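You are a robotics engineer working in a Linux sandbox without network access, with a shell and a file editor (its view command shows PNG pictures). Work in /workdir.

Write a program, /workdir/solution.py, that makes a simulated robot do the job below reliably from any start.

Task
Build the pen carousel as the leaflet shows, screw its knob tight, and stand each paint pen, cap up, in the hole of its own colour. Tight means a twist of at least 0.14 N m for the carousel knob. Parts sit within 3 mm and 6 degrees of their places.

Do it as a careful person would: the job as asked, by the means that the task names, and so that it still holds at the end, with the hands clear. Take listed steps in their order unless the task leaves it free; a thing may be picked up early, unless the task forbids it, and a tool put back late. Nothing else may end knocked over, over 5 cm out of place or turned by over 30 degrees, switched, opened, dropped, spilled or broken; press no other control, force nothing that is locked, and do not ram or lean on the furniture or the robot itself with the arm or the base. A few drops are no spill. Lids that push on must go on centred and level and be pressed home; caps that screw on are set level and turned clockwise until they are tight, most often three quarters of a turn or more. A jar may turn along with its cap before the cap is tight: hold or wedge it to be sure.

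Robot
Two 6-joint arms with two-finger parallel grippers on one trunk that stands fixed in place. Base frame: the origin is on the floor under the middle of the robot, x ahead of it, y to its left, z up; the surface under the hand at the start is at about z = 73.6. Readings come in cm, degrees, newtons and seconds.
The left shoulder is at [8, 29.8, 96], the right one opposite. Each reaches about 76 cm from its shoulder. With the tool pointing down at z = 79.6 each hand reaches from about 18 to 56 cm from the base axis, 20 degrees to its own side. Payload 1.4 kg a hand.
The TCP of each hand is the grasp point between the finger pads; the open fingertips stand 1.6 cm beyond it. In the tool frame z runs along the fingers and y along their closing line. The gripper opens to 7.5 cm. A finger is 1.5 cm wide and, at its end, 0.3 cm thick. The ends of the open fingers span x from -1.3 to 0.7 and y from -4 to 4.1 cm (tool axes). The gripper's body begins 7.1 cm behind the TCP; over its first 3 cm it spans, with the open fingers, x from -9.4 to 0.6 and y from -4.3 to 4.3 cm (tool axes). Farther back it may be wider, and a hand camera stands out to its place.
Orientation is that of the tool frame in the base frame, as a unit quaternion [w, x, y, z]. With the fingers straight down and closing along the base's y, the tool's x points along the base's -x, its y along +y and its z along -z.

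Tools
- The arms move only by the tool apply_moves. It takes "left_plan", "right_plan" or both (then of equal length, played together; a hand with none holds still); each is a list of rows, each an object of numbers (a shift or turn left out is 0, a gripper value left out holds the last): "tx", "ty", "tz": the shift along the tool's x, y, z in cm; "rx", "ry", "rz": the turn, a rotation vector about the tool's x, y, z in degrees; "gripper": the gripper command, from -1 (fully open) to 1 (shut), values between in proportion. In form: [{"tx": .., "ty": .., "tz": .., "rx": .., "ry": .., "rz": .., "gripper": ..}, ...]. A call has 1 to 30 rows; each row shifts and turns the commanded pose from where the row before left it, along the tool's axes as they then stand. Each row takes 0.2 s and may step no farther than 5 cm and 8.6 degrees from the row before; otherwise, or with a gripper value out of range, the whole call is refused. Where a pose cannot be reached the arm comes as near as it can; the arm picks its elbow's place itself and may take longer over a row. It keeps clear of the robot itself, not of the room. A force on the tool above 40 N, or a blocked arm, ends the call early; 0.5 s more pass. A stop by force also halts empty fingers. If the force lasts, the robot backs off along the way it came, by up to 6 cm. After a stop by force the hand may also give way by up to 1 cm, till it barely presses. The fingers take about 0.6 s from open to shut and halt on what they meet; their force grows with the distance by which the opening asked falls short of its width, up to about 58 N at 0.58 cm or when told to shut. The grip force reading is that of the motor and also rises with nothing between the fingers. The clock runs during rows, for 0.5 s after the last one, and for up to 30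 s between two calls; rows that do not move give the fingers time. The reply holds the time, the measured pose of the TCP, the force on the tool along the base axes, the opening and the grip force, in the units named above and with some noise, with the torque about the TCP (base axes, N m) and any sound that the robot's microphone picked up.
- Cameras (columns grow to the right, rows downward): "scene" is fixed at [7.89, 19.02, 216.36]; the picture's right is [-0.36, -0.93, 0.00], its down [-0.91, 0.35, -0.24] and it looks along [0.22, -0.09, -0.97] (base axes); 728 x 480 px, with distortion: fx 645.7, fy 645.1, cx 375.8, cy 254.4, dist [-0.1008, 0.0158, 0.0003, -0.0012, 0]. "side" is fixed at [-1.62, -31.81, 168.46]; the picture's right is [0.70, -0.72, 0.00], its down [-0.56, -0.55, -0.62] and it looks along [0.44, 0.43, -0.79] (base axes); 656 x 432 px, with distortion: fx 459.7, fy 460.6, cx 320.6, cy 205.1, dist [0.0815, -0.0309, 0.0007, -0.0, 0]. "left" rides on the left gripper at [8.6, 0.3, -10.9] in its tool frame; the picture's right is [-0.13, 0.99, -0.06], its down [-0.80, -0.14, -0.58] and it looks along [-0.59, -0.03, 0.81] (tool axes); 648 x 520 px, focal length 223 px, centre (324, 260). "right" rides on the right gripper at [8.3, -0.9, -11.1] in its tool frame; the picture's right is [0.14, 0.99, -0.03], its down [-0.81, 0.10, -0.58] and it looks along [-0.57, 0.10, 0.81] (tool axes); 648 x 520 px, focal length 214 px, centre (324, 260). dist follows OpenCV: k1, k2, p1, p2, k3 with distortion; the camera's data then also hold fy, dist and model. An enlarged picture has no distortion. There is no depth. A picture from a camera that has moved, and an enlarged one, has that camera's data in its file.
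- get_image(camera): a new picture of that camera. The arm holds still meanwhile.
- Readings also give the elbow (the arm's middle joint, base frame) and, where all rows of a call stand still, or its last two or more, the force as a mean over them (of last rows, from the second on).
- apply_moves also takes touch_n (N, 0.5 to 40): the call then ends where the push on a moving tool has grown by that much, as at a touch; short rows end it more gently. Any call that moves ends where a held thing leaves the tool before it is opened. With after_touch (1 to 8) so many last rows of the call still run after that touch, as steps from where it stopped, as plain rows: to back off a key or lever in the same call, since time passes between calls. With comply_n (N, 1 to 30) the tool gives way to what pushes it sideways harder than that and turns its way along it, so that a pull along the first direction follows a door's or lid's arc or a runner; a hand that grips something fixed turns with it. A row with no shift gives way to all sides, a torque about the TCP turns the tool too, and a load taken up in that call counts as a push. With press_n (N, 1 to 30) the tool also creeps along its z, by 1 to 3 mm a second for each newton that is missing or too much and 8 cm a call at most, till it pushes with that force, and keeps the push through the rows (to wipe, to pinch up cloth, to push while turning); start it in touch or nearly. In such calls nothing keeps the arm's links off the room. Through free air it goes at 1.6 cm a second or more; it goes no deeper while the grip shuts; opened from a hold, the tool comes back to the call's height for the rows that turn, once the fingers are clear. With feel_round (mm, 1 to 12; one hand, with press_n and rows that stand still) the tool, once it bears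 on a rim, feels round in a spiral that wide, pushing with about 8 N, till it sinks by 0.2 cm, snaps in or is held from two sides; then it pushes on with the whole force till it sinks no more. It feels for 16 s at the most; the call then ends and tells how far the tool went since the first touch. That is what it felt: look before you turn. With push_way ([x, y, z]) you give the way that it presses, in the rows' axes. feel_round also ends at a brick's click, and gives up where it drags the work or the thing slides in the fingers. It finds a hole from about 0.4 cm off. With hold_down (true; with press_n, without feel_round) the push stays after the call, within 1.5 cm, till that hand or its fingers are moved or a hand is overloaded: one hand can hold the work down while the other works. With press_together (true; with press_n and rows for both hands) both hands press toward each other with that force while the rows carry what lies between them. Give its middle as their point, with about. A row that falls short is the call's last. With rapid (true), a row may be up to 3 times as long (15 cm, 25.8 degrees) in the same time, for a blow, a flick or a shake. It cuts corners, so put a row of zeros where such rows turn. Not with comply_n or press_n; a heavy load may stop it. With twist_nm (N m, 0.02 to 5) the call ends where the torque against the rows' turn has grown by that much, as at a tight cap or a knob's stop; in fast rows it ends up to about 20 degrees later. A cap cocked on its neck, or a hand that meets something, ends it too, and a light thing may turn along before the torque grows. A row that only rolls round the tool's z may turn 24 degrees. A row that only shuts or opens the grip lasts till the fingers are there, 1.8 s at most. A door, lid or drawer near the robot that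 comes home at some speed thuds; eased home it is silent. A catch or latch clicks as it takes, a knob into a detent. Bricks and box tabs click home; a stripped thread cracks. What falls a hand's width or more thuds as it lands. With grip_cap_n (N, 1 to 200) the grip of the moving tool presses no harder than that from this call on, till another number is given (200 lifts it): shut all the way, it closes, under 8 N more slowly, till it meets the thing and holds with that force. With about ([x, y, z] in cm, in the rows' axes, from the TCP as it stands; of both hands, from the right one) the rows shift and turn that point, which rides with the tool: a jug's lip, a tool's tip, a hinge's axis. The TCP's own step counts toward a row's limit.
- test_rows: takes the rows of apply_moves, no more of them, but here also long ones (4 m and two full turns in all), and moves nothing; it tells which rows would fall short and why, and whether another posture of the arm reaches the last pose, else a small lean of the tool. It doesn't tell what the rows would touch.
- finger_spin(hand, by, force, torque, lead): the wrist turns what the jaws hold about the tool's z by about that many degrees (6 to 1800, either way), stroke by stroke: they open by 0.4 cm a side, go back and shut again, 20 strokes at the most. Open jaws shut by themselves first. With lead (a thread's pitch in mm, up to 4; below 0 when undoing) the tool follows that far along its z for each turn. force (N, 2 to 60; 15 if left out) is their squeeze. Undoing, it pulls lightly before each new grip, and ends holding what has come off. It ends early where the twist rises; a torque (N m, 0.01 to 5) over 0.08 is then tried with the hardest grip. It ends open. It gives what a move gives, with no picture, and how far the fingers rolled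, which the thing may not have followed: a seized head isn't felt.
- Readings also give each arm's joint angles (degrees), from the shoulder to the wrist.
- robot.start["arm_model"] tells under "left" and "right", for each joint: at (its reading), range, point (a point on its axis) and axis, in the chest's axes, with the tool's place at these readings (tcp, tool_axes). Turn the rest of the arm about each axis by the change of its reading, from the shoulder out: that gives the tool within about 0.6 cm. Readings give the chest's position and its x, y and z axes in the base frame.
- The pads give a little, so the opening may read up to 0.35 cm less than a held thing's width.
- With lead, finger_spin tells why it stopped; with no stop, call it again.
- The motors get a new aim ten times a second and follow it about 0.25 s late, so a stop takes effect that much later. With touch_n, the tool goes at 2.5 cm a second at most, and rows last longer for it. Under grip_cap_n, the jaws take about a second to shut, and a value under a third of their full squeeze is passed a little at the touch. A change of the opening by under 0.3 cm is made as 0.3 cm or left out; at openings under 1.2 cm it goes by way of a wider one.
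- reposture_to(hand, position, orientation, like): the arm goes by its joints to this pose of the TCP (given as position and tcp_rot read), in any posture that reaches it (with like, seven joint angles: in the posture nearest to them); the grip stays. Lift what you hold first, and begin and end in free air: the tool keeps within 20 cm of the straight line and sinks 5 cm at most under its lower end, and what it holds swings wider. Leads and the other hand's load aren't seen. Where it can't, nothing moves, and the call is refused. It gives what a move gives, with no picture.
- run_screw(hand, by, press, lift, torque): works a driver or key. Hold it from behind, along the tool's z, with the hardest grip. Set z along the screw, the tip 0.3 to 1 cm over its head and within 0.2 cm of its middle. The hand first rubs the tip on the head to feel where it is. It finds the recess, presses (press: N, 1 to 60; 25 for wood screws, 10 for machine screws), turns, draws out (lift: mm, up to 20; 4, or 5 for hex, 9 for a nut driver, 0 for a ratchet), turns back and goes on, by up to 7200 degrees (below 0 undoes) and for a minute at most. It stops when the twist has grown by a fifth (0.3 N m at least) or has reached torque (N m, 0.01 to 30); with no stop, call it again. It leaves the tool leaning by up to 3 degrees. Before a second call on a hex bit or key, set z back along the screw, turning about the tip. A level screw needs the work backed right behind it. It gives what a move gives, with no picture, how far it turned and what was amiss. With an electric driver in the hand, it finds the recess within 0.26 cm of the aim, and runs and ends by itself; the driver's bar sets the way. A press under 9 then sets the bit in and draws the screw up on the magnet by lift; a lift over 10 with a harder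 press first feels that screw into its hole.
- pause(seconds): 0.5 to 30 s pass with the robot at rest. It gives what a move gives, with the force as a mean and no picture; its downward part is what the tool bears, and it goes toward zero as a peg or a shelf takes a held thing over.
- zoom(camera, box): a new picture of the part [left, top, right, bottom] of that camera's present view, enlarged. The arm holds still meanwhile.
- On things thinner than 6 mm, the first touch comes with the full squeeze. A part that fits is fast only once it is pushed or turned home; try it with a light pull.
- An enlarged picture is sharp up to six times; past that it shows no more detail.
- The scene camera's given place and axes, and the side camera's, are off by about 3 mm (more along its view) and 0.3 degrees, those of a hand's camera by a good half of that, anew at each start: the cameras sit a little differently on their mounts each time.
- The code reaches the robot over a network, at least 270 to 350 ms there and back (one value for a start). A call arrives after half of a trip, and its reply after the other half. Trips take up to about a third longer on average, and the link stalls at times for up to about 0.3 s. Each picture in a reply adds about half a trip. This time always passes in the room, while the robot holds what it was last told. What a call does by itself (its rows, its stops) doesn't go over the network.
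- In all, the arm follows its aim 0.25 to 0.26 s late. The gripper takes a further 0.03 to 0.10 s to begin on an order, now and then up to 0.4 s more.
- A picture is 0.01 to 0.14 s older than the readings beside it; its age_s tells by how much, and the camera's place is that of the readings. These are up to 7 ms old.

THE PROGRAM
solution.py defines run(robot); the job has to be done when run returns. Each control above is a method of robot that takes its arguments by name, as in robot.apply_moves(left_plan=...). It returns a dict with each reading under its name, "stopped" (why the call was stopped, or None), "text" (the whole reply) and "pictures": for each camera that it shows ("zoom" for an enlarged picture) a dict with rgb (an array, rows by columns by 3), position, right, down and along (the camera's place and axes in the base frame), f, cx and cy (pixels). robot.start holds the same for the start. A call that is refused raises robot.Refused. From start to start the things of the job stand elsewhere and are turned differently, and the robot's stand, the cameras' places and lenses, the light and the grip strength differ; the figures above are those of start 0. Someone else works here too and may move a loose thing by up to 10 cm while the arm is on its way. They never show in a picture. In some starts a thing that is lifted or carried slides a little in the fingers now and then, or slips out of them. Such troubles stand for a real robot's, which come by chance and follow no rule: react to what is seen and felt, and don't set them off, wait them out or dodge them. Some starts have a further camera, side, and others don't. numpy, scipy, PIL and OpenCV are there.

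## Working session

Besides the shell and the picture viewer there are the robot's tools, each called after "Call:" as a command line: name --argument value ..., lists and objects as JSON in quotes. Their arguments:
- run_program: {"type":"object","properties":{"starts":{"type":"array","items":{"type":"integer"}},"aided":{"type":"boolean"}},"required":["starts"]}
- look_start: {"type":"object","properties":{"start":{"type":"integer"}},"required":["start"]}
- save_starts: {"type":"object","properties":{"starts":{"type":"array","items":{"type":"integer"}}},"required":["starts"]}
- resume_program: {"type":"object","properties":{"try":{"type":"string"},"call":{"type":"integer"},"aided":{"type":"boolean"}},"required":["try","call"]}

Start 0 reads:
t: 0.0
left_position: [27.8, 27.99, 99.75]
left_tcp_rot: [-0.003, 0.0, 1.0, 0.001]
left_force: [0.0, 0.1, -0.4]
left_wrist_torque: [0.01, 0.0, -0.01]
left_finger_gap: 7.49
left_gripper_force: 0.0
left_joint angles: [4.5, -1.7, 0.0, 102.3, 79.7, 90.1, 4.5]
left_elbow: [7.21, 29.9, 122.4]
right_position: [30.38, -38.72, 96.64]
right_tcp_rot: [-0.003, 0.002, 1.0, -0.006]
right_force: [0.8, 0.5, 0.6]
right_wrist_torque: [0.03, 0.02, -0.02]
right_finger_gap: 7.49
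right_gripper_force: 0.0
right_joint angles: [-16.4, 6.3, 0.0, 101.1, 72.7, 90.8, -16.3]
right_elbow: [10.7, -31.41, 122.2]
chest position: [0.01, -0.01, 96.0]
chest axes: [[1.0, 0.0, 0.0], [0.0, 1.0, 0.0], [0.0, 0.0, 1.0]]
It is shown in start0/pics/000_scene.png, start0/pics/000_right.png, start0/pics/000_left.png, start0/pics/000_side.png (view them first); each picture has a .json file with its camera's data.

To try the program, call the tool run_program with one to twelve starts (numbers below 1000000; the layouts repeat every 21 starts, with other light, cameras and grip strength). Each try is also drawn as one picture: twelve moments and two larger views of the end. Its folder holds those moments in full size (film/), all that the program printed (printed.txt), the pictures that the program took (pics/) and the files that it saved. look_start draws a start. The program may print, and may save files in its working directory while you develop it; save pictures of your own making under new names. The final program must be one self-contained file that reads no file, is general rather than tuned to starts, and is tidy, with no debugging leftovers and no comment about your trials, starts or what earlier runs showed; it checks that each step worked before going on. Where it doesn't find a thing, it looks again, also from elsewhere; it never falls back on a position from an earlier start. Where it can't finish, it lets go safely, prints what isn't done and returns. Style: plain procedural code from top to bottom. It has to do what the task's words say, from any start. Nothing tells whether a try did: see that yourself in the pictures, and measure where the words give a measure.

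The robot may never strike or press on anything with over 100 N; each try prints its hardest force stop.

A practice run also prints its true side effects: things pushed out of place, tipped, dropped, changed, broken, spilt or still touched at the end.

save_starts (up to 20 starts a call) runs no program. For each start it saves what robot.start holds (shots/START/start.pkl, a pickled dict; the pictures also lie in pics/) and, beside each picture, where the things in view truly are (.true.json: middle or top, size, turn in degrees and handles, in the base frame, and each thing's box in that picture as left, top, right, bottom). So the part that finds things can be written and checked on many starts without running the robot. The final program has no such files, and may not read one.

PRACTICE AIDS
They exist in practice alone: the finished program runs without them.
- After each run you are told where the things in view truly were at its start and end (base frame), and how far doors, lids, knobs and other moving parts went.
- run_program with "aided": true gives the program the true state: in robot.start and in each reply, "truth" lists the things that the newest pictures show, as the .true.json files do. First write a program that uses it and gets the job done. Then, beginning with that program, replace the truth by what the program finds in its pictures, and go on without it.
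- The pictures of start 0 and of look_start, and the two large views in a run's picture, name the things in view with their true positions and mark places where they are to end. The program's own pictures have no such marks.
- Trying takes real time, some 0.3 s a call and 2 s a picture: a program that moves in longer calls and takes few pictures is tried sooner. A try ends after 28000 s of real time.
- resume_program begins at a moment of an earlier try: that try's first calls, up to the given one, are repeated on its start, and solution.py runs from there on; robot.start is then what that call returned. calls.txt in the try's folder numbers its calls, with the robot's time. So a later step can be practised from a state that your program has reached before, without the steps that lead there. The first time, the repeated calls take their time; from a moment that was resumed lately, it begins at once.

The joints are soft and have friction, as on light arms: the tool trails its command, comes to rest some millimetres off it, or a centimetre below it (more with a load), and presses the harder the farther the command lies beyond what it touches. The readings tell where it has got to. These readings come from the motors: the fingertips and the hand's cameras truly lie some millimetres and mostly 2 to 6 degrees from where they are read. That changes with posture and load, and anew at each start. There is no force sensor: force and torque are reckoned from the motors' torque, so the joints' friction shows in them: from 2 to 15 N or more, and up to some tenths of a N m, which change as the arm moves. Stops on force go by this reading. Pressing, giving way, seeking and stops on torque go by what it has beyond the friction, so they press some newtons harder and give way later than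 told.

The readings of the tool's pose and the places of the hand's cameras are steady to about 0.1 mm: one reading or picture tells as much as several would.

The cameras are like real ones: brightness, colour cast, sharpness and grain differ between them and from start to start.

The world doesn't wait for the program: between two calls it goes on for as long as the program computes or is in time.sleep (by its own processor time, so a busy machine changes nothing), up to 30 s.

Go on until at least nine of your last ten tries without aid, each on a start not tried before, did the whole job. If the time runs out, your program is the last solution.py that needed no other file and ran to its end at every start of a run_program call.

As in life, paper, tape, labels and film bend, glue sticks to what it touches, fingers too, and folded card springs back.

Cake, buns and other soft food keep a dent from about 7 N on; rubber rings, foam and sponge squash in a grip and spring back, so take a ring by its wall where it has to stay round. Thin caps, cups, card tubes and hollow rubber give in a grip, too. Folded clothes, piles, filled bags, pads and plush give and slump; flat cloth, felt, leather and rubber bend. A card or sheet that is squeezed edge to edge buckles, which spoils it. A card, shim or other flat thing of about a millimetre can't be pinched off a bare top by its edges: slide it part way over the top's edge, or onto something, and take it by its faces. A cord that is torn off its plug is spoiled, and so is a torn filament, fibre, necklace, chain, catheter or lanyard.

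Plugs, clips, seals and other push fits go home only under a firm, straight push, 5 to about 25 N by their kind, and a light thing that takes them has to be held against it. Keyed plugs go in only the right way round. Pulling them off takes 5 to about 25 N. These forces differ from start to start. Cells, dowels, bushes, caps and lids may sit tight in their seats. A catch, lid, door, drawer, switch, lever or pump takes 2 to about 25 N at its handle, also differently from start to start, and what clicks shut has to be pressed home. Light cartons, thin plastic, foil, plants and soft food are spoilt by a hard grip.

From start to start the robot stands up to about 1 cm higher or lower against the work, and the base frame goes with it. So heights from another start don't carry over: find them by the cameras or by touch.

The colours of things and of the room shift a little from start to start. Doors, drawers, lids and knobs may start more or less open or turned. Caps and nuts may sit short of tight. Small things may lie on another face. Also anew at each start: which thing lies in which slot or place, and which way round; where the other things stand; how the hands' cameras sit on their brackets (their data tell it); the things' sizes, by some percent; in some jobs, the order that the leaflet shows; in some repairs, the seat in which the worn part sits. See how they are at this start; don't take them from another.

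```bash
cd /workdir; ls -laR . | head -50; cat start0/pics/*.json; nproc; free -g; python3 -c "import cv2, scipy, numpy, sys; print(cv2.__version__, scipy.__version__, numpy.__version__, sys.version)"
```

```text
.:
total 16
drwxr-xr-x  4 agent agent 4096 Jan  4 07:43 .
drwxr-xr-x 22 root  root  4096 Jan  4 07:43 ..
drwxr-xr-x  2 agent agent 4096 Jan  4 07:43 pics
drwxr-xr-x  3 agent agent 4096 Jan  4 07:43 start0

./pics:
total 8
drwxr-xr-x 2 agent agent 4096 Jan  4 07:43 .
drwxr-xr-x 4 agent agent 4096 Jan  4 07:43 ..

./start0:
total 12
drwxr-xr-x 3 agent agent 4096 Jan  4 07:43 .
drwxr-xr-x 4 agent agent 4096 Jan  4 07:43 ..
drwxr-xr-x 2 agent agent 4096 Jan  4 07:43 pics

./start0/pics:
total 1816
drwxr-xr-x 2 agent agent   4096 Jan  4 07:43 .
drwxr-xr-x 3 agent agent   4096 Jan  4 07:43 ..
-rw-r--r-- 1 agent agent    193 Jan  1  1970 000_left.json
-rw-r--r-- 1 agent agent 402990 Jan  1  1970 000_left.png
-rw-r--r-- 1 agent agent    195 Jan  1  1970 000_right.json
-rw-r--r-- 1 agent agent 513281 Jan  1  1970 000_right.png
-rw-r--r-- 1 agent agent    275 Jan  1  1970 000_scene.json
-rw-r--r-- 1 agent agent 462493 Jan  1  1970 000_scene.png
-rw-r--r-- 1 agent agent    273 Jan  1  1970 000_side.json
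-rw-r--r-- 1 agent agent 447336 Jan  1  1970 000_side.png
{"position": [19.3, 28.16, 110.67], "right": [0.1338, 0.9889, 0.065], "down": [0.803, -0.1466, 0.5776], "along": [0.5807, -0.025, -0.8137], "f": 223.2, "cx": 324.0, "cy": 260.0, "age_s": 0.023}{"position": [22.08, -39.44, 107.87], "right": [-0.1327, 0.9911, 0.0154], "down": [0.811, 0.0996, 0.5765], "along": [0.5698, 0.089, -0.8169], "f": 213.5, "cx": 324.0, "cy": 260.0, "age_s": 0.042}{"position": [7.89, 19.02, 216.36], "right": [-0.3596, -0.9331, 0.0], "down": [-0.9064, 0.3493, -0.2375], "along": [0.2216, -0.0854, -0.9714], "f": 645.7, "cx": 375.8, "cy": 254.4, "fy": 645.1, "dist": [-0.1008, 0.0158, 0.0003, -0.0012, 0], "model": "radial", "age_s": 0.043}{"position": [-1.62, -31.81, 168.46], "right": [0.6979, -0.7162, 0.0], "down": [-0.5628, -0.5483, -0.6186], "along": [0.4431, 0.4317, -0.7857], "f": 459.7, "cx": 320.6, "cy": 205.1, "fy": 460.6, "dist": [0.0815, -0.0309, 0.0007, -0.0, 0], "model": "radial", "age_s": 0.027}2
               total        used        free      shared  buff/cache   available
Mem:               3           0           3           0           0           3
Swap:              0           0           0
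4.12.0 1.16.1 2.3.5 3.13.15 (main, Aug  5 2026, 12:25:43) [GCC 15.3.0]
```

View /workdir/start0/pics/000_scene.png

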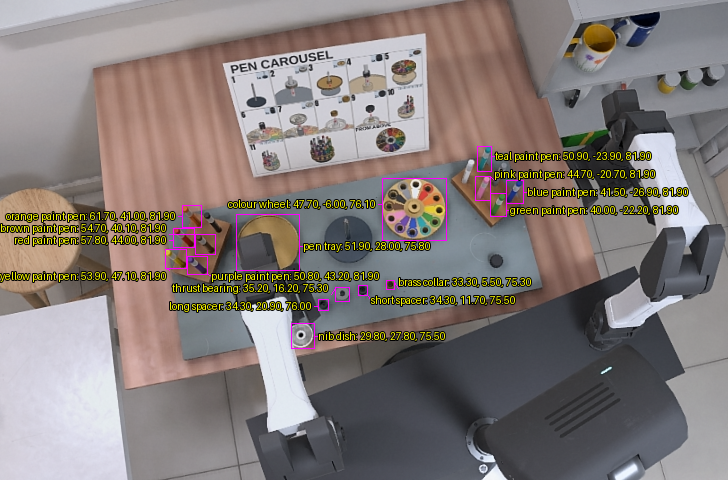

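View /workdir/start0/pics/000_right.png

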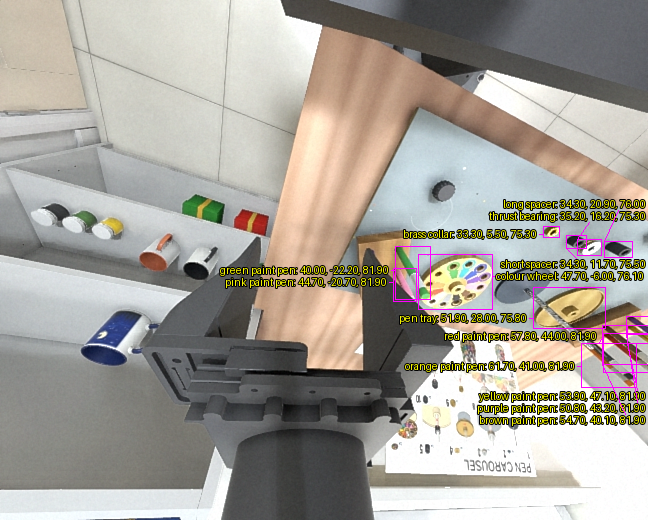

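View /workdir/start0/pics/000_left.png

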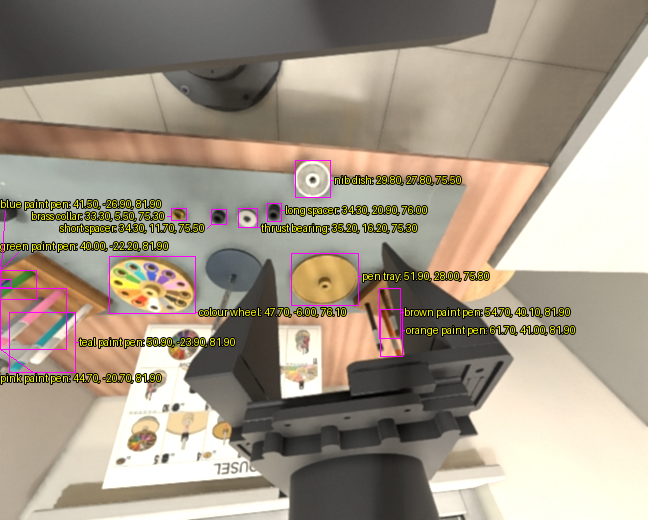

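View /workdir/start0/pics/000_side.png

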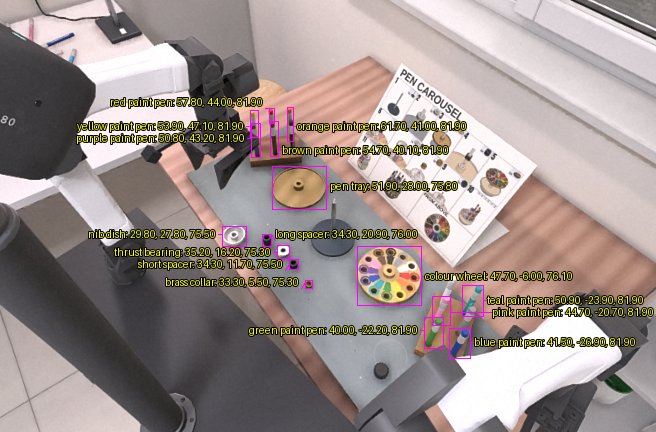

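Call:
save_starts --starts '[0,1,2,3,4,5,6,7,8,9,10,11,12,13,14,15,16,17,18,19]'

```text
shots/0: start.pkl, pics/000_scene.true.json, pics/000_right.true.json, pics/000_left.true.json, pics/000_side.true.json
shots/1: start.pkl, pics/000_scene.true.json, pics/000_right.true.json, pics/000_left.true.json, pics/000_side.true.json
shots/2: start.pkl, pics/000_scene.true.json, pics/000_right.true.json, pics/000_left.true.json, pics/000_side.true.json
shots/3: start.pkl, pics/000_scene.true.json, pics/000_right.true.json, pics/000_left.true.json, pics/000_side.true.json
shots/4: start.pkl, pics/000_scene.true.json, pics/000_right.true.json, pics/000_left.true.json, pics/000_side.true.json
shots/5: start.pkl, pics/000_scene.true.json, pics/000_right.true.json, pics/000_left.true.json, pics/000_side.true.json
shots/6: start.pkl, pics/000_scene.true.json, pics/000_right.true.json, pics/000_left.true.json, pics/000_side.true.json
shots/7: start.pkl, pics/000_scene.true.json, pics/000_right.true.json, pics/000_left.true.json, pics/000_side.true.json
shots/8: start.pkl, pics/000_scene.true.json, pics/000_right.true.json, pics/000_left.true.json, pics/000_side.true.json
shots/9: start.pkl, pics/000_scene.true.json, pics/000_right.true.json, pics/000_left.true.json, pics/000_side.true.json
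shots/10: start.pkl, pics/000_scene.true.json, pics/000_right.true.json, pics/000_left.true.json, pics/000_side.true.json
shots/11: start.pkl, pics/000_scene.true.json, pics/000_right.true.json, pics/000_left.true.json, pics/000_side.true.json
shots/12: start.pkl, pics/000_scene.true.json, pics/000_right.true.json, pics/000_left.true.json, pics/000_side.true.json
shots/13: start.pkl, pics/000_scene.true.json, pics/000_right.true.json, pics/000_left.true.json, pics/000_side.true.json
shots/14: start.pkl, pics/000_scene.true.json, pics/000_right.true.json, pics/000_left.true.json, pics/000_side.true.json
shots/15: start.pkl, pics/000_scene.true.json, pics/000_right.true.json, pics/000_left.true.json, pics/000_side.true.json
shots/16: start.pkl, pics/000_scene.true.json, pics/000_right.true.json, pics/000_left.true.json, pics/000_side.true.json
shots/17: start.pkl, pics/000_scene.true.json, pics/000_right.true.json, pics/000_left.true.json, pics/000_side.true.json
shots/18: start.pkl, pics/000_scene.true.json, pics/000_right.true.json, pics/000_left.true.json, pics/000_side.true.json
shots/19: start.pkl, pics/000_scene.true.json, pics/000_right.true.json, pics/000_left.true.json, pics/000_side.true.json
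```

```bash
cd /workdir; cat > solution.py <<'EOF'
import numpy as np
def run(robot):
    s = robot.start
    print([k for k in s])
    print(s.get("text"))
    print(s.get("arm_model"))
    print(s.get("truth"))
    print([m for m in dir(robot) if not m.startswith('_')])
    r = robot.zoom(camera="scene", box=[215,25,440,185])
    print(r["text"]); print({k:(v if k!='rgb' else v.shape) for k,v in r["pictures"]["zoom"].items()})
    for box in ([220,55,340,135],[320,40,440,120],[235,105,355,185],[320,85,440,165],[230,190,380,290],[320,170,460,270],[280,270,410,355],[440,135,560,235],[150,195,270,290],[440,220,560,300]):
        r = robot.zoom(camera="scene", box=box)
        print(r["t"])
    for box in ([370,60,540,260],[215,150,400,300],[340,230,500,390]):
        r = robot.zoom(camera="side", box=box)
EOF
```

```text
(no output)
```

Call:
run_program --starts '[0]' --aided true

```text
start 0: the program crashed; ended at 1 s after 2 calls; force stops 0; side effects: none; picture: runs/002_start0/film.png
truly, at the start (base frame, cm): thrust bearing middle [35.2, 16.2, 75.3], turned 35.0 degrees; pen tray middle [51.9, 28.0, 75.8], turned 15.0 degrees; short spacer middle [34.3, 11.7, 75.5], turned 39.0 degrees; colour wheel middle [47.7, -6.0, 76.1], turned -146.0 degrees; long spacer middle [34.3, 20.9, 76.0], turned 82.0 degrees; nib dish middle [29.8, 27.8, 75.5], turned 86.0 degrees; brass collar middle [33.3, 5.5, 75.3], turned 163.0 degrees; red paint pen middle [57.8, 44.0, 81.9], turned 124.0 degrees; orange paint pen middle [61.7, 41.0, 81.9], turned -54.0 degrees; yellow paint pen middle [53.9, 47.1, 81.9], turned -20.0 degrees; green paint pen middle [40.0, -22.2, 81.9], turned 115.0 degrees; teal paint pen middle [50.9, -23.9, 81.9], turned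 -70.0 degrees; blue paint pen middle [41.5, -26.9, 81.9], turned 111.0 degrees; purple paint pen middle [50.8, 43.2, 81.9], turned 168.0 degrees; pink paint pen middle [44.7, -20.7, 81.9], turned -1.0 degrees; brown paint pen middle [54.7, 40.1, 81.9], turned -113.0 degrees
truly, at the end (base frame, cm): thrust bearing middle [35.2, 16.2, 75.3], turned 35.0 degrees; pen tray middle [51.9, 28.0, 75.8], turned 15.0 degrees; short spacer middle [34.3, 11.7, 75.5], turned 39.0 degrees; colour wheel middle [47.7, -6.0, 76.1], turned -146.0 degrees; long spacer middle [34.3, 20.9, 76.0], turned 82.0 degrees; nib dish middle [29.8, 27.8, 75.5], turned 86.0 degrees; brass collar middle [33.3, 5.5, 75.3], turned 163.0 degrees; red paint pen middle [57.8, 44.0, 81.9], turned 124.0 degrees; orange paint pen middle [61.7, 41.0, 81.9], turned -54.0 degrees; yellow paint pen middle [53.9, 47.1, 81.9], turned -20.0 degrees; green paint pen middle [40.0, -22.2, 81.9], turned 115.0 degrees; teal paint pen middle [50.9, -23.9, 81.9], turned -70.0 degrees; blue paint pen middle [41.5, -26.9, 81.9], turned 111.0 degrees; purple paint pen middle [50.8, 43.2, 81.9], turned 168.0 degrees; pink paint pen middle [44.7, -20.7, 81.9], turned -1.0 degrees; brown paint pen middle [54.7, 40.1, 81.9], turned -113.0 degrees
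0, 1.6], 'yaw': 39.0, 'tilt': 0, 'foot_top_z': [74.8, 76.3]}, {'name': 'colour wheel', 'centre': [47.7, -6.0, 76.1], 'size': [14.6, 14.6, 2.8], 'yaw': -146.0, 'tilt': 0, 'foot_top_z': [74.8, 77.5]}, {'name': 'long spacer', 'centre': [34.3, 20.9, 76.0], 'size': [2.0, 2.0, 2.6], 'yaw': 82.0, 'tilt': 0, 'foot_top_z': [74.8, 77.3]}, {'name': 'nib dish', 'centre': [29.8, 27.8, 75.5], 'size': [5.4, 5.4, 1.6], 'yaw': 86.0, 'tilt': 0, 'foot_top_z': [74.8, 76.3]}, {'name': 'brass collar', 'centre': [33.3, 5.5, 75.3], 'size': [1.8, 1.8, 1.0], 'yaw': 163.0, 'tilt': 0, 'foot_top_z': [74.8, 75.7]}, {'name': 'red paint pen', 'centre': [57.8, 44.0, 81.9], 'size': [1.2, 1.2, 13.5], 'yaw': 124.0, 'tilt': 0, 'foot_top_z': [75.1, 88.6]}, {'name': 'orange paint pen', 'centre': [61.7, 41.0, 81.9], 'size': [1.2, 1.2, 13.5], 'yaw': -54.0, 'tilt': 0, 'foot_top_z': [75.1, 88.6]}, {'name': 'yellow paint pen', 'centre': [53.9, 47.1, 81.9], 'size': [1.2, 1.2, 13.5], 'yaw': -20.0, 'tilt': 0, 'foot_top_z': [75.1, 88.6]}, {'name': 'green paint pen', 'centre': [40.0, -22.2, 81.9], 'size': [1.2, 1.2, 13.5], 'yaw': 115.0, 'tilt': 0, 'foot_top_z': [75.1, 88.6]}, {'name': 'teal paint pen', 'centre': [50.9, -23.9, 81.9], 'size': [1.2, 1.2, 13.5], 'yaw': -70.0, 'tilt': 0, 'foot_top_z': [75.1, 88.6]}, {'name': 'blue paint pen', 'centre': [41.5, -26.9, 81.9], 'size': [1.2, 1.2, 13.5], 'yaw': 111.0, 'tilt': 0, 'foot_top_z': [75.1, 88.6]}, {'name': 'purple paint pen', 'centre': [50.8, 43.2, 81.9], 'size': [1.2, 1.2, 13.5], 'yaw': 168.0, 'tilt': 0, 'foot_top_z': [75.1, 88.6]}, {'name': 'pink paint pen', 'centre': [44.7, -20.7, 81.9], 'size': [1.2, 1.2, 13.5], 'yaw': -1.0, 'tilt': 0, 'foot_top_z': [75.1, 88.6]}, {'name': 'brown paint pen', 'centre': [54.7, 40.1, 81.9], 'size': [1.2, 1.2, 13.5], 'yaw': -113.0, 'tilt':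 0, 'foot_top_z': [75.1, 88.6]}]
['Refused', 'start']
2.91 times; it has an f, cx and cy of its own
{'position': array([  7.89,  19.02, 216.36]), 'right': array([-0.3596, -0.9331,  0.    ]), 'down': array([-0.9064,  0.3493, -0.2375]), 'along': array([ 0.2216, -0.0854, -0.9714]), 'f': 1879.9, 'cx': 507.3, 'cy': 681.4, 'age_s': 0.043, 'rgb': (479, 728, 3)}
Traceback (most recent call last):
  File "solution.py", line 13, in run
    print(r["t"])
          ~^^^^^
KeyError: 't'
```

```bash
cd /workdir; cat runs/002_start0/printed.txt | cut -c1-3000; ls -R runs/002_start0; cat runs/002_start0/calls.txt; sed -i 's/        print(r\["t"\])/        print(list(r))/' solution.py; cat shots/0/pics/000_scene.true.json
```

```text
['stopped', 'text', 't', 'left_position', 'left_tcp_rot', 'left_force', 'left_wrist_torque', 'left_finger_gap', 'left_gripper_force', 'left_joint angles', 'left_elbow', 'right_position', 'right_tcp_rot', 'right_force', 'right_wrist_torque', 'right_finger_gap', 'right_gripper_force', 'right_joint angles', 'right_elbow', 'chest position', 'chest axes', 'truth', 'pictures', 'arm_model']
t: 0.0
left_position: [27.8, 27.99, 99.75]
left_tcp_rot: [-0.003, 0.0, 1.0, 0.001]
left_force: [0.0, 0.1, -0.4]
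left_wrist_torque: [0.01, 0.0, -0.01]
left_finger_gap: 7.49
left_gripper_force: 0.0
left_joint angles: [4.5, -1.7, 0.0, 102.3, 79.7, 90.1, 4.5]
left_elbow: [7.21, 29.9, 122.4]
right_position: [30.38, -38.72, 96.64]
right_tcp_rot: [-0.003, 0.002, 1.0, -0.006]
right_force: [0.8, 0.5, 0.6]
right_wrist_torque: [0.03, 0.02, -0.02]
right_finger_gap: 7.49
right_gripper_force: 0.0
right_joint angles: [-16.4, 6.3, 0.0, 101.1, 72.7, 90.8, -16.3]
right_elbow: [10.7, -31.41, 122.2]
chest position: [0.01, -0.01, 96.0]
chest axes: [[1.0, 0.0, 0.0], [0.0, 1.0, 0.0], [0.0, 0.0, 1.0]]
{'left': {'at': [4.48, -1.67, 0.0, 102.35, 79.65, 90.12, 4.5], 'range': [[-148.0, 173.0], [-88.0, 118.0], [0.0, 0.0], [2.0, 175.0], [-88.0, 88.0], [2.0, 178.0], [-118.0, 118.0]], 'point': [[6.0, 30.0, -4.09], [7.99, 29.84, 0.0], [7.99, 29.84, 0.0], [7.22, 29.9, 26.39], [32.34, 27.93, 27.75], [36.23, 27.63, 20.32], [32.27, 27.95, 16.82]], 'axis': [[0.0, 0.0, -1.0], [0.0782, 0.9969, 0.0], [0.0, 0.0, 0.0], [0.0782, 0.9969, 0.0], [0.0782, 0.9969, 0.0], [0.9969, -0.0782, -0.0057], [0.0055, -0.0026, 1.0]], 'slides': [False, False, False, False, False, False, False], 'tcp': [27.8, 27.98, 3.74], 'tool_axes': [[-1.0, -0.0002, 0.0055], [-0.0002, 1.0, 0.0026], [-0.0055, 0.0026, -1.0]]}, 'right': {'at': [-16.43, 6.3, 0.0, 101.08, 72.68, 90.8, -16.25], 'range': [[-148.0, 173.0], [-88.0, 118.0], [0.0, 0.0], [2.0, 175.0], [-88.0, 88.0], [2.0, 178.0], [-118.0, 118.0]], 'point': [[6.0, -30.0, -4.09], [7.92, -30.56, 0.0], [7.92, -30.56, 0.0], [10.7, -31.38, 26.24], [34.85, -38.5, 24.65], [38.63, -39.62, 17.24], [34.82, -38.55, 13.72]], 'axis': [[0.0, 0.0, 1.0], [0.2828, 0.9592, 0.0], [0.0, 0.0, 0.0], [0.2828, 0.9592, 0.0], [0.2828, 0.9592, 0.0], [-0.9592, 0.2828, 0.0011], [-0.005, -0.0131, -0.9999]], 'slides': [False, False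, False, False, False, False, False], 'tcp': [30.36, -38.71, 0.64], 'tool_axes': [[-1.0, 0.0031, 0.0049], [0.003, 0.9999, -0.0131], [-0.005, -0.0131, -0.9999]]}}
[{'name': 'thrust bearing', 'centre': [35.2, 16.2, 75.3], 'size': [3.0, 3.0, 1.0], 'yaw': 35.0, 'tilt': 0, 'foot_top_z': [74.8, 75.7]}, {'name': 'pen tray', 'centre': [51.9, 28.0, 75.8], 'size': [14.4, 14.4, 2.2], 'yaw': 15.0, 'tilt': 0, 'foot_top_z': [74.8, 76.9]}, {'name': 'short spacer', 'centre': [34.3, 11.7, 75.5], 'size': [2.0, 2.0, 1.6], 'yaw': 39.0, 'tilt': 0, 'foot_top_z': [74.8, 76.3]}, {'name': 'colour wheel', 'centre': [47.7, -6.0, 76.1], 'size': [14.6, 14.6, 2.8], 'yaw': -146.0, 'tilt': 0, 'foot_top_z': [74.8, 77.5]}, {'name': 'long spacer', 'centre': [34.3, 20.9, 76.0], 'size': [2.0, 2.0, 2.6], 'yaw': 82.0, 'tilt': 0, 'foot_top_z': [74.8, 77.3]}, {'name': 'nib dish', 'centre': [29.8, 27.8, 75.5], 'size': [5.4, 5.4, 1.6], 'yaw': 86.0, 'tilt': 0, 'foot_top_z': [74.8, 76.3]}, {'name': 'brass collar', 'centre': [33.3, 5.5, 75.3], 'size': [1.8, 1.8, 1.0], 'yaw': 163.0, 'tilt': 0, 'foot_top_z': [74.8, 75.7]}, {'name': 'red paint pen', 'centre': [57.8, 44.0, 81.9], 'size': [1.2, 1.2, 13.5], 'yaw': 124.0, 'tilt': 0, 'foot_top_z': [75.1, 88.6]}, {'name': 'orange paint pen', 'centre': [61.7, 41.0, 81.9], 'size': [1.2, 1.2, 13.5], 'yaw': -54.0, 'tilt': 0, 'foot_top_z': [75.1, 88.6]}, {'name': 'yellow paint pen', 'centre': [53.9, 47.1, 81.9], 'size': [1.2, 1.2, 13.5], 'yaw': -20.0, 'tilt': 0, 'foot_top_z': [75.1, 88.6]}, {'name': 'green paint pen', 'centre': [40.0, -22.2, 81.9], 'size': [1.2, 1.2, 13.5], 'yaw': 115.0, 'tilt': 0, 'foot_top_z': [75.1, 88.6]}, {'name': 'teal paint pen', 'centre': [50.9, -23.9, 81.9], 'size': [1.2, 1.2, 13.5], 'yaw': -70.0, 'tilt': 0, 'foot_top_z': [75.1, 88.6]}, {'name': 'blue paint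 pen', 'centre': [41.5, -26.9, 81.9], 'size': [1.2, 1.2, 13.5], 'yaw': 111.0, 'tilt': 0, 'foot_top_z': [75.1, 88.6]}, {'name': 'purple paint pen', 'centre': [50.8, 43.2, 81.9], 'size': [1.2, 1.2, 13.5], 'yaw': 168.0, 'tilt': 0, 'foot_top_z': [75.1, 88.6]}, {'name': 'pink paint pen', 'centre': [44.7, -20.7, 81.9], 'size': [1.2, 1.2, 13.5], 'yaw': -1.0, 'tilt': 0, 'foot_top_z': [75.1, 88.6]}, {'name': 'brown paint pen', 'centre': [54.7, 40.1, 81.9], 'size': [1.2, 1.2, 13.5], 'yaw': -113.0, 'tilt': 0, 'foot_top_z': [75.1, 88.6]}]
['Refused', 'start']
2.91 times; it has an f, cx and cy of its own
{'position': array([  7.89,  19.02, 216.36]), 'right': array([-0.3596, -0.9331,  0.    ]), 'down': array([-0.9064,  0.3493, -0.2375]), 'along': array([ 0.2216, -0.0854, -0.9714]), 'f': 1879.9, 'cx': 507.3, 'cy': 681.4, 'age_s': 0.043, 'rgb': (479, 728, 3)}
Traceback (most recent call last):
  File "solution.py", line 13, in run
    print(r["t"])
          ~^^^^^
KeyError: 't'
runs/002_start0:
calls.txt
film
film.png
pics
printed.txt
solution.py

runs/002_start0/film:
00_0s.png
01_0s.png
02_0s.png
03_0s.png
04_0s.png
05_0s.png
06_1s.png
07_1s.png
08_1s.png
09_1s.png
10_1s.png
11_1s.png

runs/002_start0/pics:
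000_left.json
000_left.png
000_right.json
000_right.png
000_scene.json
000_scene.png
000_side.json
000_side.png
001_zoom.json
001_zoom.png
002_zoom.json
002_zoom.png
1 0.2 s zoom
2 0.7 s zoom
{"time_s": 0.0, "things": [{"name": "thrust bearing", "centre": [35.2, 16.2, 75.3], "size": [3.0, 3.0, 1.0], "yaw": 35.0, "tilt": 0, "foot_top_z": [74.8, 75.7], "box": [335, 287, 349, 301]}, {"name": "pen tray", "centre": [51.9, 28.0, 75.8], "size": [14.4, 14.4, 2.2], "yaw": 15.0, "tilt": 0, "foot_top_z": [74.8, 76.9], "box": [236, 214, 299, 270]}, {"name": "short spacer", "centre": [34.3, 11.7, 75.5], "size": [2.0, 2.0, 1.6], "yaw": 39.0, "tilt": 0, "foot_top_z": [74.8, 76.3], "box": [358, 285, 367, 295]}, {"name": "colour wheel", "centre": [47.7, -6.0, 76.1], "size": [14.6, 14.6, 2.8], "yaw": -146.0, "tilt": 0, "foot_top_z": [74.8, 77.5], "box": [382, 178, 446, 240]}, {"name": "long spacer", "centre": [34.3, 20.9, 76.0], "size": [2.0, 2.0, 2.6], "yaw": 82.0, "tilt": 0, "foot_top_z": [74.8, 77.3], "box": [318, 299, 328, 310]}, {"name": "nib dish", "centre": [29.8, 27.8, 75.5], "size": [5.4, 5.4, 1.6], "yaw": 86.0, "tilt": 0, "foot_top_z": [74.8, 76.3], "box": [291, 323, 314, 348]}, {"name": "brass collar", "centre": [33.3, 5.5, 75.3], "size": [1.8, 1.8, 1.0], "yaw": 163.0, "tilt": 0, "foot_top_z": [74.8, 75.7], "box": [386, 280, 394, 289]}, {"name": "red paint pen", "centre": [57.8, 44.0, 81.9], "size": [1.2, 1.2, 13.5], "yaw": 124.0, "tilt": 0, "foot_top_z": [75.1, 88.6], "box": [173, 228, 194, 247]}, {"name": "orange paint pen", "centre": [61.7, 41.0, 81.9], "size": [1.2, 1.2, 13.5], "yaw": -54.0, "tilt": 0, "foot_top_z": [75.1, 88.6], "box": [182, 205, 201, 227]}, {"name": "yellow paint pen", "centre": [53.9, 47.1, 81.9], "size": [1.2, 1.2, 13.5], "yaw": -20.0, "tilt": 0, "foot_top_z":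 [75.1, 88.6], "box": [165, 249, 186, 268]}, {"name": "green paint pen", "centre": [40.0, -22.2, 81.9], "size": [1.2, 1.2, 13.5], "yaw": 115.0, "tilt": 0, "foot_top_z": [75.1, 88.6], "box": [490, 193, 506, 216]}, {"name": "teal paint pen", "centre": [50.9, -23.9, 81.9], "size": [1.2, 1.2, 13.5], "yaw": -70.0, "tilt": 0, "foot_top_z": [75.1, 88.6], "box": [477, 146, 491, 171]}, {"name": "blue paint pen", "centre": [41.5, -26.9, 81.9], "size": [1.2, 1.2, 13.5], "yaw": 111.0, "tilt": 0, "foot_top_z": [75.1, 88.6], "box": [506, 180, 523, 203]}, {"name": "purple paint pen", "centre": [50.8, 43.2, 81.9], "size": [1.2, 1.2, 13.5], "yaw": 168.0, "tilt": 0, "foot_top_z": [75.1, 88.6], "box": [187, 256, 207, 274]}, {"name": "pink paint pen", "centre": [44.7, -20.7, 81.9], "size": [1.2, 1.2, 13.5], "yaw": -1.0, "tilt": 0, "foot_top_z": [75.1, 88.6], "box": [475, 176, 490, 200]}, {"name": "brown paint pen", "centre": [54.7, 40.1, 81.9], "size": [1.2, 1.2, 13.5], "yaw": -113.0, "tilt": 0, "foot_top_z": [75.1, 88.6], "box": [195, 234, 215, 254]}]}
```

Call:
run_program --starts '[0]'

```text
start 0: the program ran to its end; ended at 8 s after 14 calls; force stops 0; side effects: none; picture: runs/003_start0/film.png
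truly, at the start (base frame, cm): thrust bearing middle [35.2, 16.2, 75.3], turned 35.0 degrees; pen tray middle [51.9, 28.0, 75.8], turned 15.0 degrees; short spacer middle [34.3, 11.7, 75.5], turned 39.0 degrees; colour wheel middle [47.7, -6.0, 76.1], turned -146.0 degrees; long spacer middle [34.3, 20.9, 76.0], turned 82.0 degrees; nib dish middle [29.8, 27.8, 75.5], turned 86.0 degrees; brass collar middle [33.3, 5.5, 75.3], turned 163.0 degrees; red paint pen middle [57.8, 44.0, 81.9], turned 124.0 degrees; orange paint pen middle [61.7, 41.0, 81.9], turned -54.0 degrees; yellow paint pen middle [53.9, 47.1, 81.9], turned -20.0 degrees; green paint pen middle [40.0, -22.2, 81.9], turned 115.0 degrees; teal paint pen middle [50.9, -23.9, 81.9], turned -70.0 degrees; blue paint pen middle [41.5, -26.9, 81.9], turned 111.0 degrees; purple paint pen middle [50.8, 43.2, 81.9], turned 168.0 degrees; pink paint pen middle [44.7, -20.7, 81.9], turned -1.0 degrees; brown paint pen middle [54.7, 40.1, 81.9], turned -113.0 degrees
truly, at the end (base frame, cm): thrust bearing middle [35.2, 16.2, 75.3], turned 35.0 degrees; pen tray middle [51.9, 28.0, 75.8], turned 15.0 degrees; short spacer middle [34.3, 11.7, 75.5], turned 39.0 degrees; colour wheel middle [47.7, -6.0, 76.1], turned -146.0 degrees; long spacer middle [34.3, 20.9, 76.0], turned 82.0 degrees; nib dish middle [29.8, 27.8, 75.5], turned 86.0 degrees; brass collar middle [33.3, 5.5, 75.3], turned 163.0 degrees; red paint pen middle [57.8, 44.0, 81.9], turned 124.0 degrees; orange paint pen middle [61.7, 41.0, 81.9], turned -54.0 degrees; yellow paint pen middle [53.9, 47.1, 81.9], turned -20.0 degrees; green paint pen middle [40.0, -22.2, 81.9], turned 115.0 degrees; teal paint pen middle [50.9, -23.9,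 81.9], turned -70.0 degrees; blue paint pen middle [41.5, -26.9, 81.9], turned 111.0 degrees; purple paint pen middle [50.8, 43.2, 81.9], turned 168.0 degrees; pink paint pen middle [44.7, -20.7, 81.9], turned -1.0 degrees; brown paint pen middle [54.7, 40.1, 81.9], turned -113.0 degrees
67, 0.0, 102.35, 79.65, 90.12, 4.5], 'range': [[-148.0, 173.0], [-88.0, 118.0], [0.0, 0.0], [2.0, 175.0], [-88.0, 88.0], [2.0, 178.0], [-118.0, 118.0]], 'point': [[6.0, 30.0, -4.09], [7.99, 29.84, 0.0], [7.99, 29.84, 0.0], [7.22, 29.9, 26.39], [32.34, 27.93, 27.75], [36.23, 27.63, 20.32], [32.27, 27.95, 16.82]], 'axis': [[0.0, 0.0, -1.0], [0.0782, 0.9969, 0.0], [0.0, 0.0, 0.0], [0.0782, 0.9969, 0.0], [0.0782, 0.9969, 0.0], [0.9969, -0.0782, -0.0057], [0.0055, -0.0026, 1.0]], 'slides': [False, False, False, False, False, False, False], 'tcp': [27.8, 27.98, 3.74], 'tool_axes': [[-1.0, -0.0002, 0.0055], [-0.0002, 1.0, 0.0026], [-0.0055, 0.0026, -1.0]]}, 'right': {'at': [-16.43, 6.3, 0.0, 101.08, 72.68, 90.8, -16.25], 'range': [[-148.0, 173.0], [-88.0, 118.0], [0.0, 0.0], [2.0, 175.0], [-88.0, 88.0], [2.0, 178.0], [-118.0, 118.0]], 'point': [[6.0, -30.0, -4.09], [7.92, -30.56, 0.0], [7.92, -30.56, 0.0], [10.7, -31.38, 26.24], [34.85, -38.5, 24.65], [38.63, -39.62, 17.24], [34.82, -38.55, 13.72]], 'axis': [[0.0, 0.0, 1.0], [0.2828, 0.9592, 0.0], [0.0, 0.0, 0.0], [0.2828, 0.9592, 0.0], [0.2828, 0.9592, 0.0], [-0.9592, 0.2828, 0.0011], [-0.005, -0.0131, -0.9999]], 'slides': [False, False, False, False, False, False, False], 'tcp': [30.36, -38.71, 0.64], 'tool_axes': [[-1.0, 0.0031, 0.0049], [0.003, 0.9999, -0.0131], [-0.005, -0.0131, -0.9999]]}}
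None
['Refused', 'start']
2.91 times; it has an f, cx and cy of its own
{'position': array([  7.89,  19.02, 216.36]), 'right': array([-0.3596, -0.9331,  0.    ]), 'down': array([-0.9064,  0.3493, -0.2375]), 'along': array([ 0.2216, -0.0854, -0.9714]), 'f': 1879.9, 'cx': 507.3, 'cy': 681.4, 'age_s': 0.053, 'rgb': (479, 728, 3)}
['stopped', 'text', '5.79 times; it has an f, cx and cy of its own', 'pictures']
['stopped', 'text', '5.82 times; it has an f, cx and cy of its own', 'pictures']
['stopped', 'text', '5.87 times; it has an f, cx and cy of its own', 'pictures']
['stopped', 'text', '5.89 times; it has an f, cx and cy of its own', 'pictures']
['stopped', 'text', '4.76 times; it has an f, cx and cy of its own', 'pictures']
['stopped', 'text', '4.77 times; it has an f, cx and cy of its own', 'pictures']
['stopped', 'text', '5.58 times; it has an f, cx and cy of its own', 'pictures']
['stopped', 'text', '4.71 times; it has an f, cx and cy of its own', 'pictures']
['stopped', 'text', '4.97 times; it has an f, cx and cy of its own', 'pictures']
['stopped', 'text', '5.93 times; it has an f, cx and cy of its own', 'pictures']
```

View /workdir/runs/003_start0/pics/001_zoom.png

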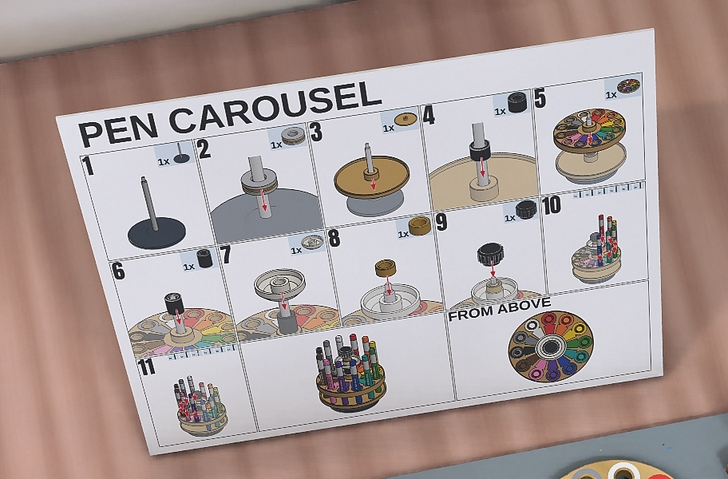

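```bash
cd /workdir; mkdir -p tools v; cat > tools/mont.py <<'EOF'
import sys, cv2, numpy as np
def mont(files, out, cols=2, scale=1.0, label=True):
    ims=[cv2.imread(f) if isinstance(f,str) else f for f in files]
    if scale!=1: ims=[cv2.resize(i,None,fx=scale,fy=scale,interpolation=cv2.INTER_AREA if scale<1 else cv2.INTER_CUBIC) for i in ims]
    h=max(i.shape[0] for i in ims); w=max(i.shape[1] for i in ims)
    rows=(len(ims)+cols-1)//cols
    M=np.zeros((rows*h,cols*w,3),np.uint8)
    for k,i in enumerate(ims):
        i=i.copy()
        if label and isinstance(files[k],str):
            p=files[k].split('/')
            t=(p[-3] if len(p)>2 else '')+'/'+p[-1][:-4]
            cv2.putText(i,t,(3,12),0,0.4,(0,0,0),3); cv2.putText(i,t,(3,12),0,0.4,(0,255,255),1)
        M[k//cols*h:k//cols*h+i.shape[0],k%cols*w:k%cols*w+i.shape[1]]=i
    cv2.imwrite(out,M)
if __name__=='__main__':
    mont(sys.argv[4:], sys.argv[1], int(sys.argv[2]), float(sys.argv[3]))
EOF
python3 tools/mont.py v/a.png 2 1 runs/003_start0/pics/00[2345]_zoom.png; python3 tools/mont.py v/b.png 2 1 runs/003_start0/pics/00[6789]_zoom.png runs/003_start0/pics/01[01]_zoom.png;  python3 tools/mont.py v/c.png 3 1 runs/003_start0/pics/01[234]_zoom.png
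```

```text
(no output)
```

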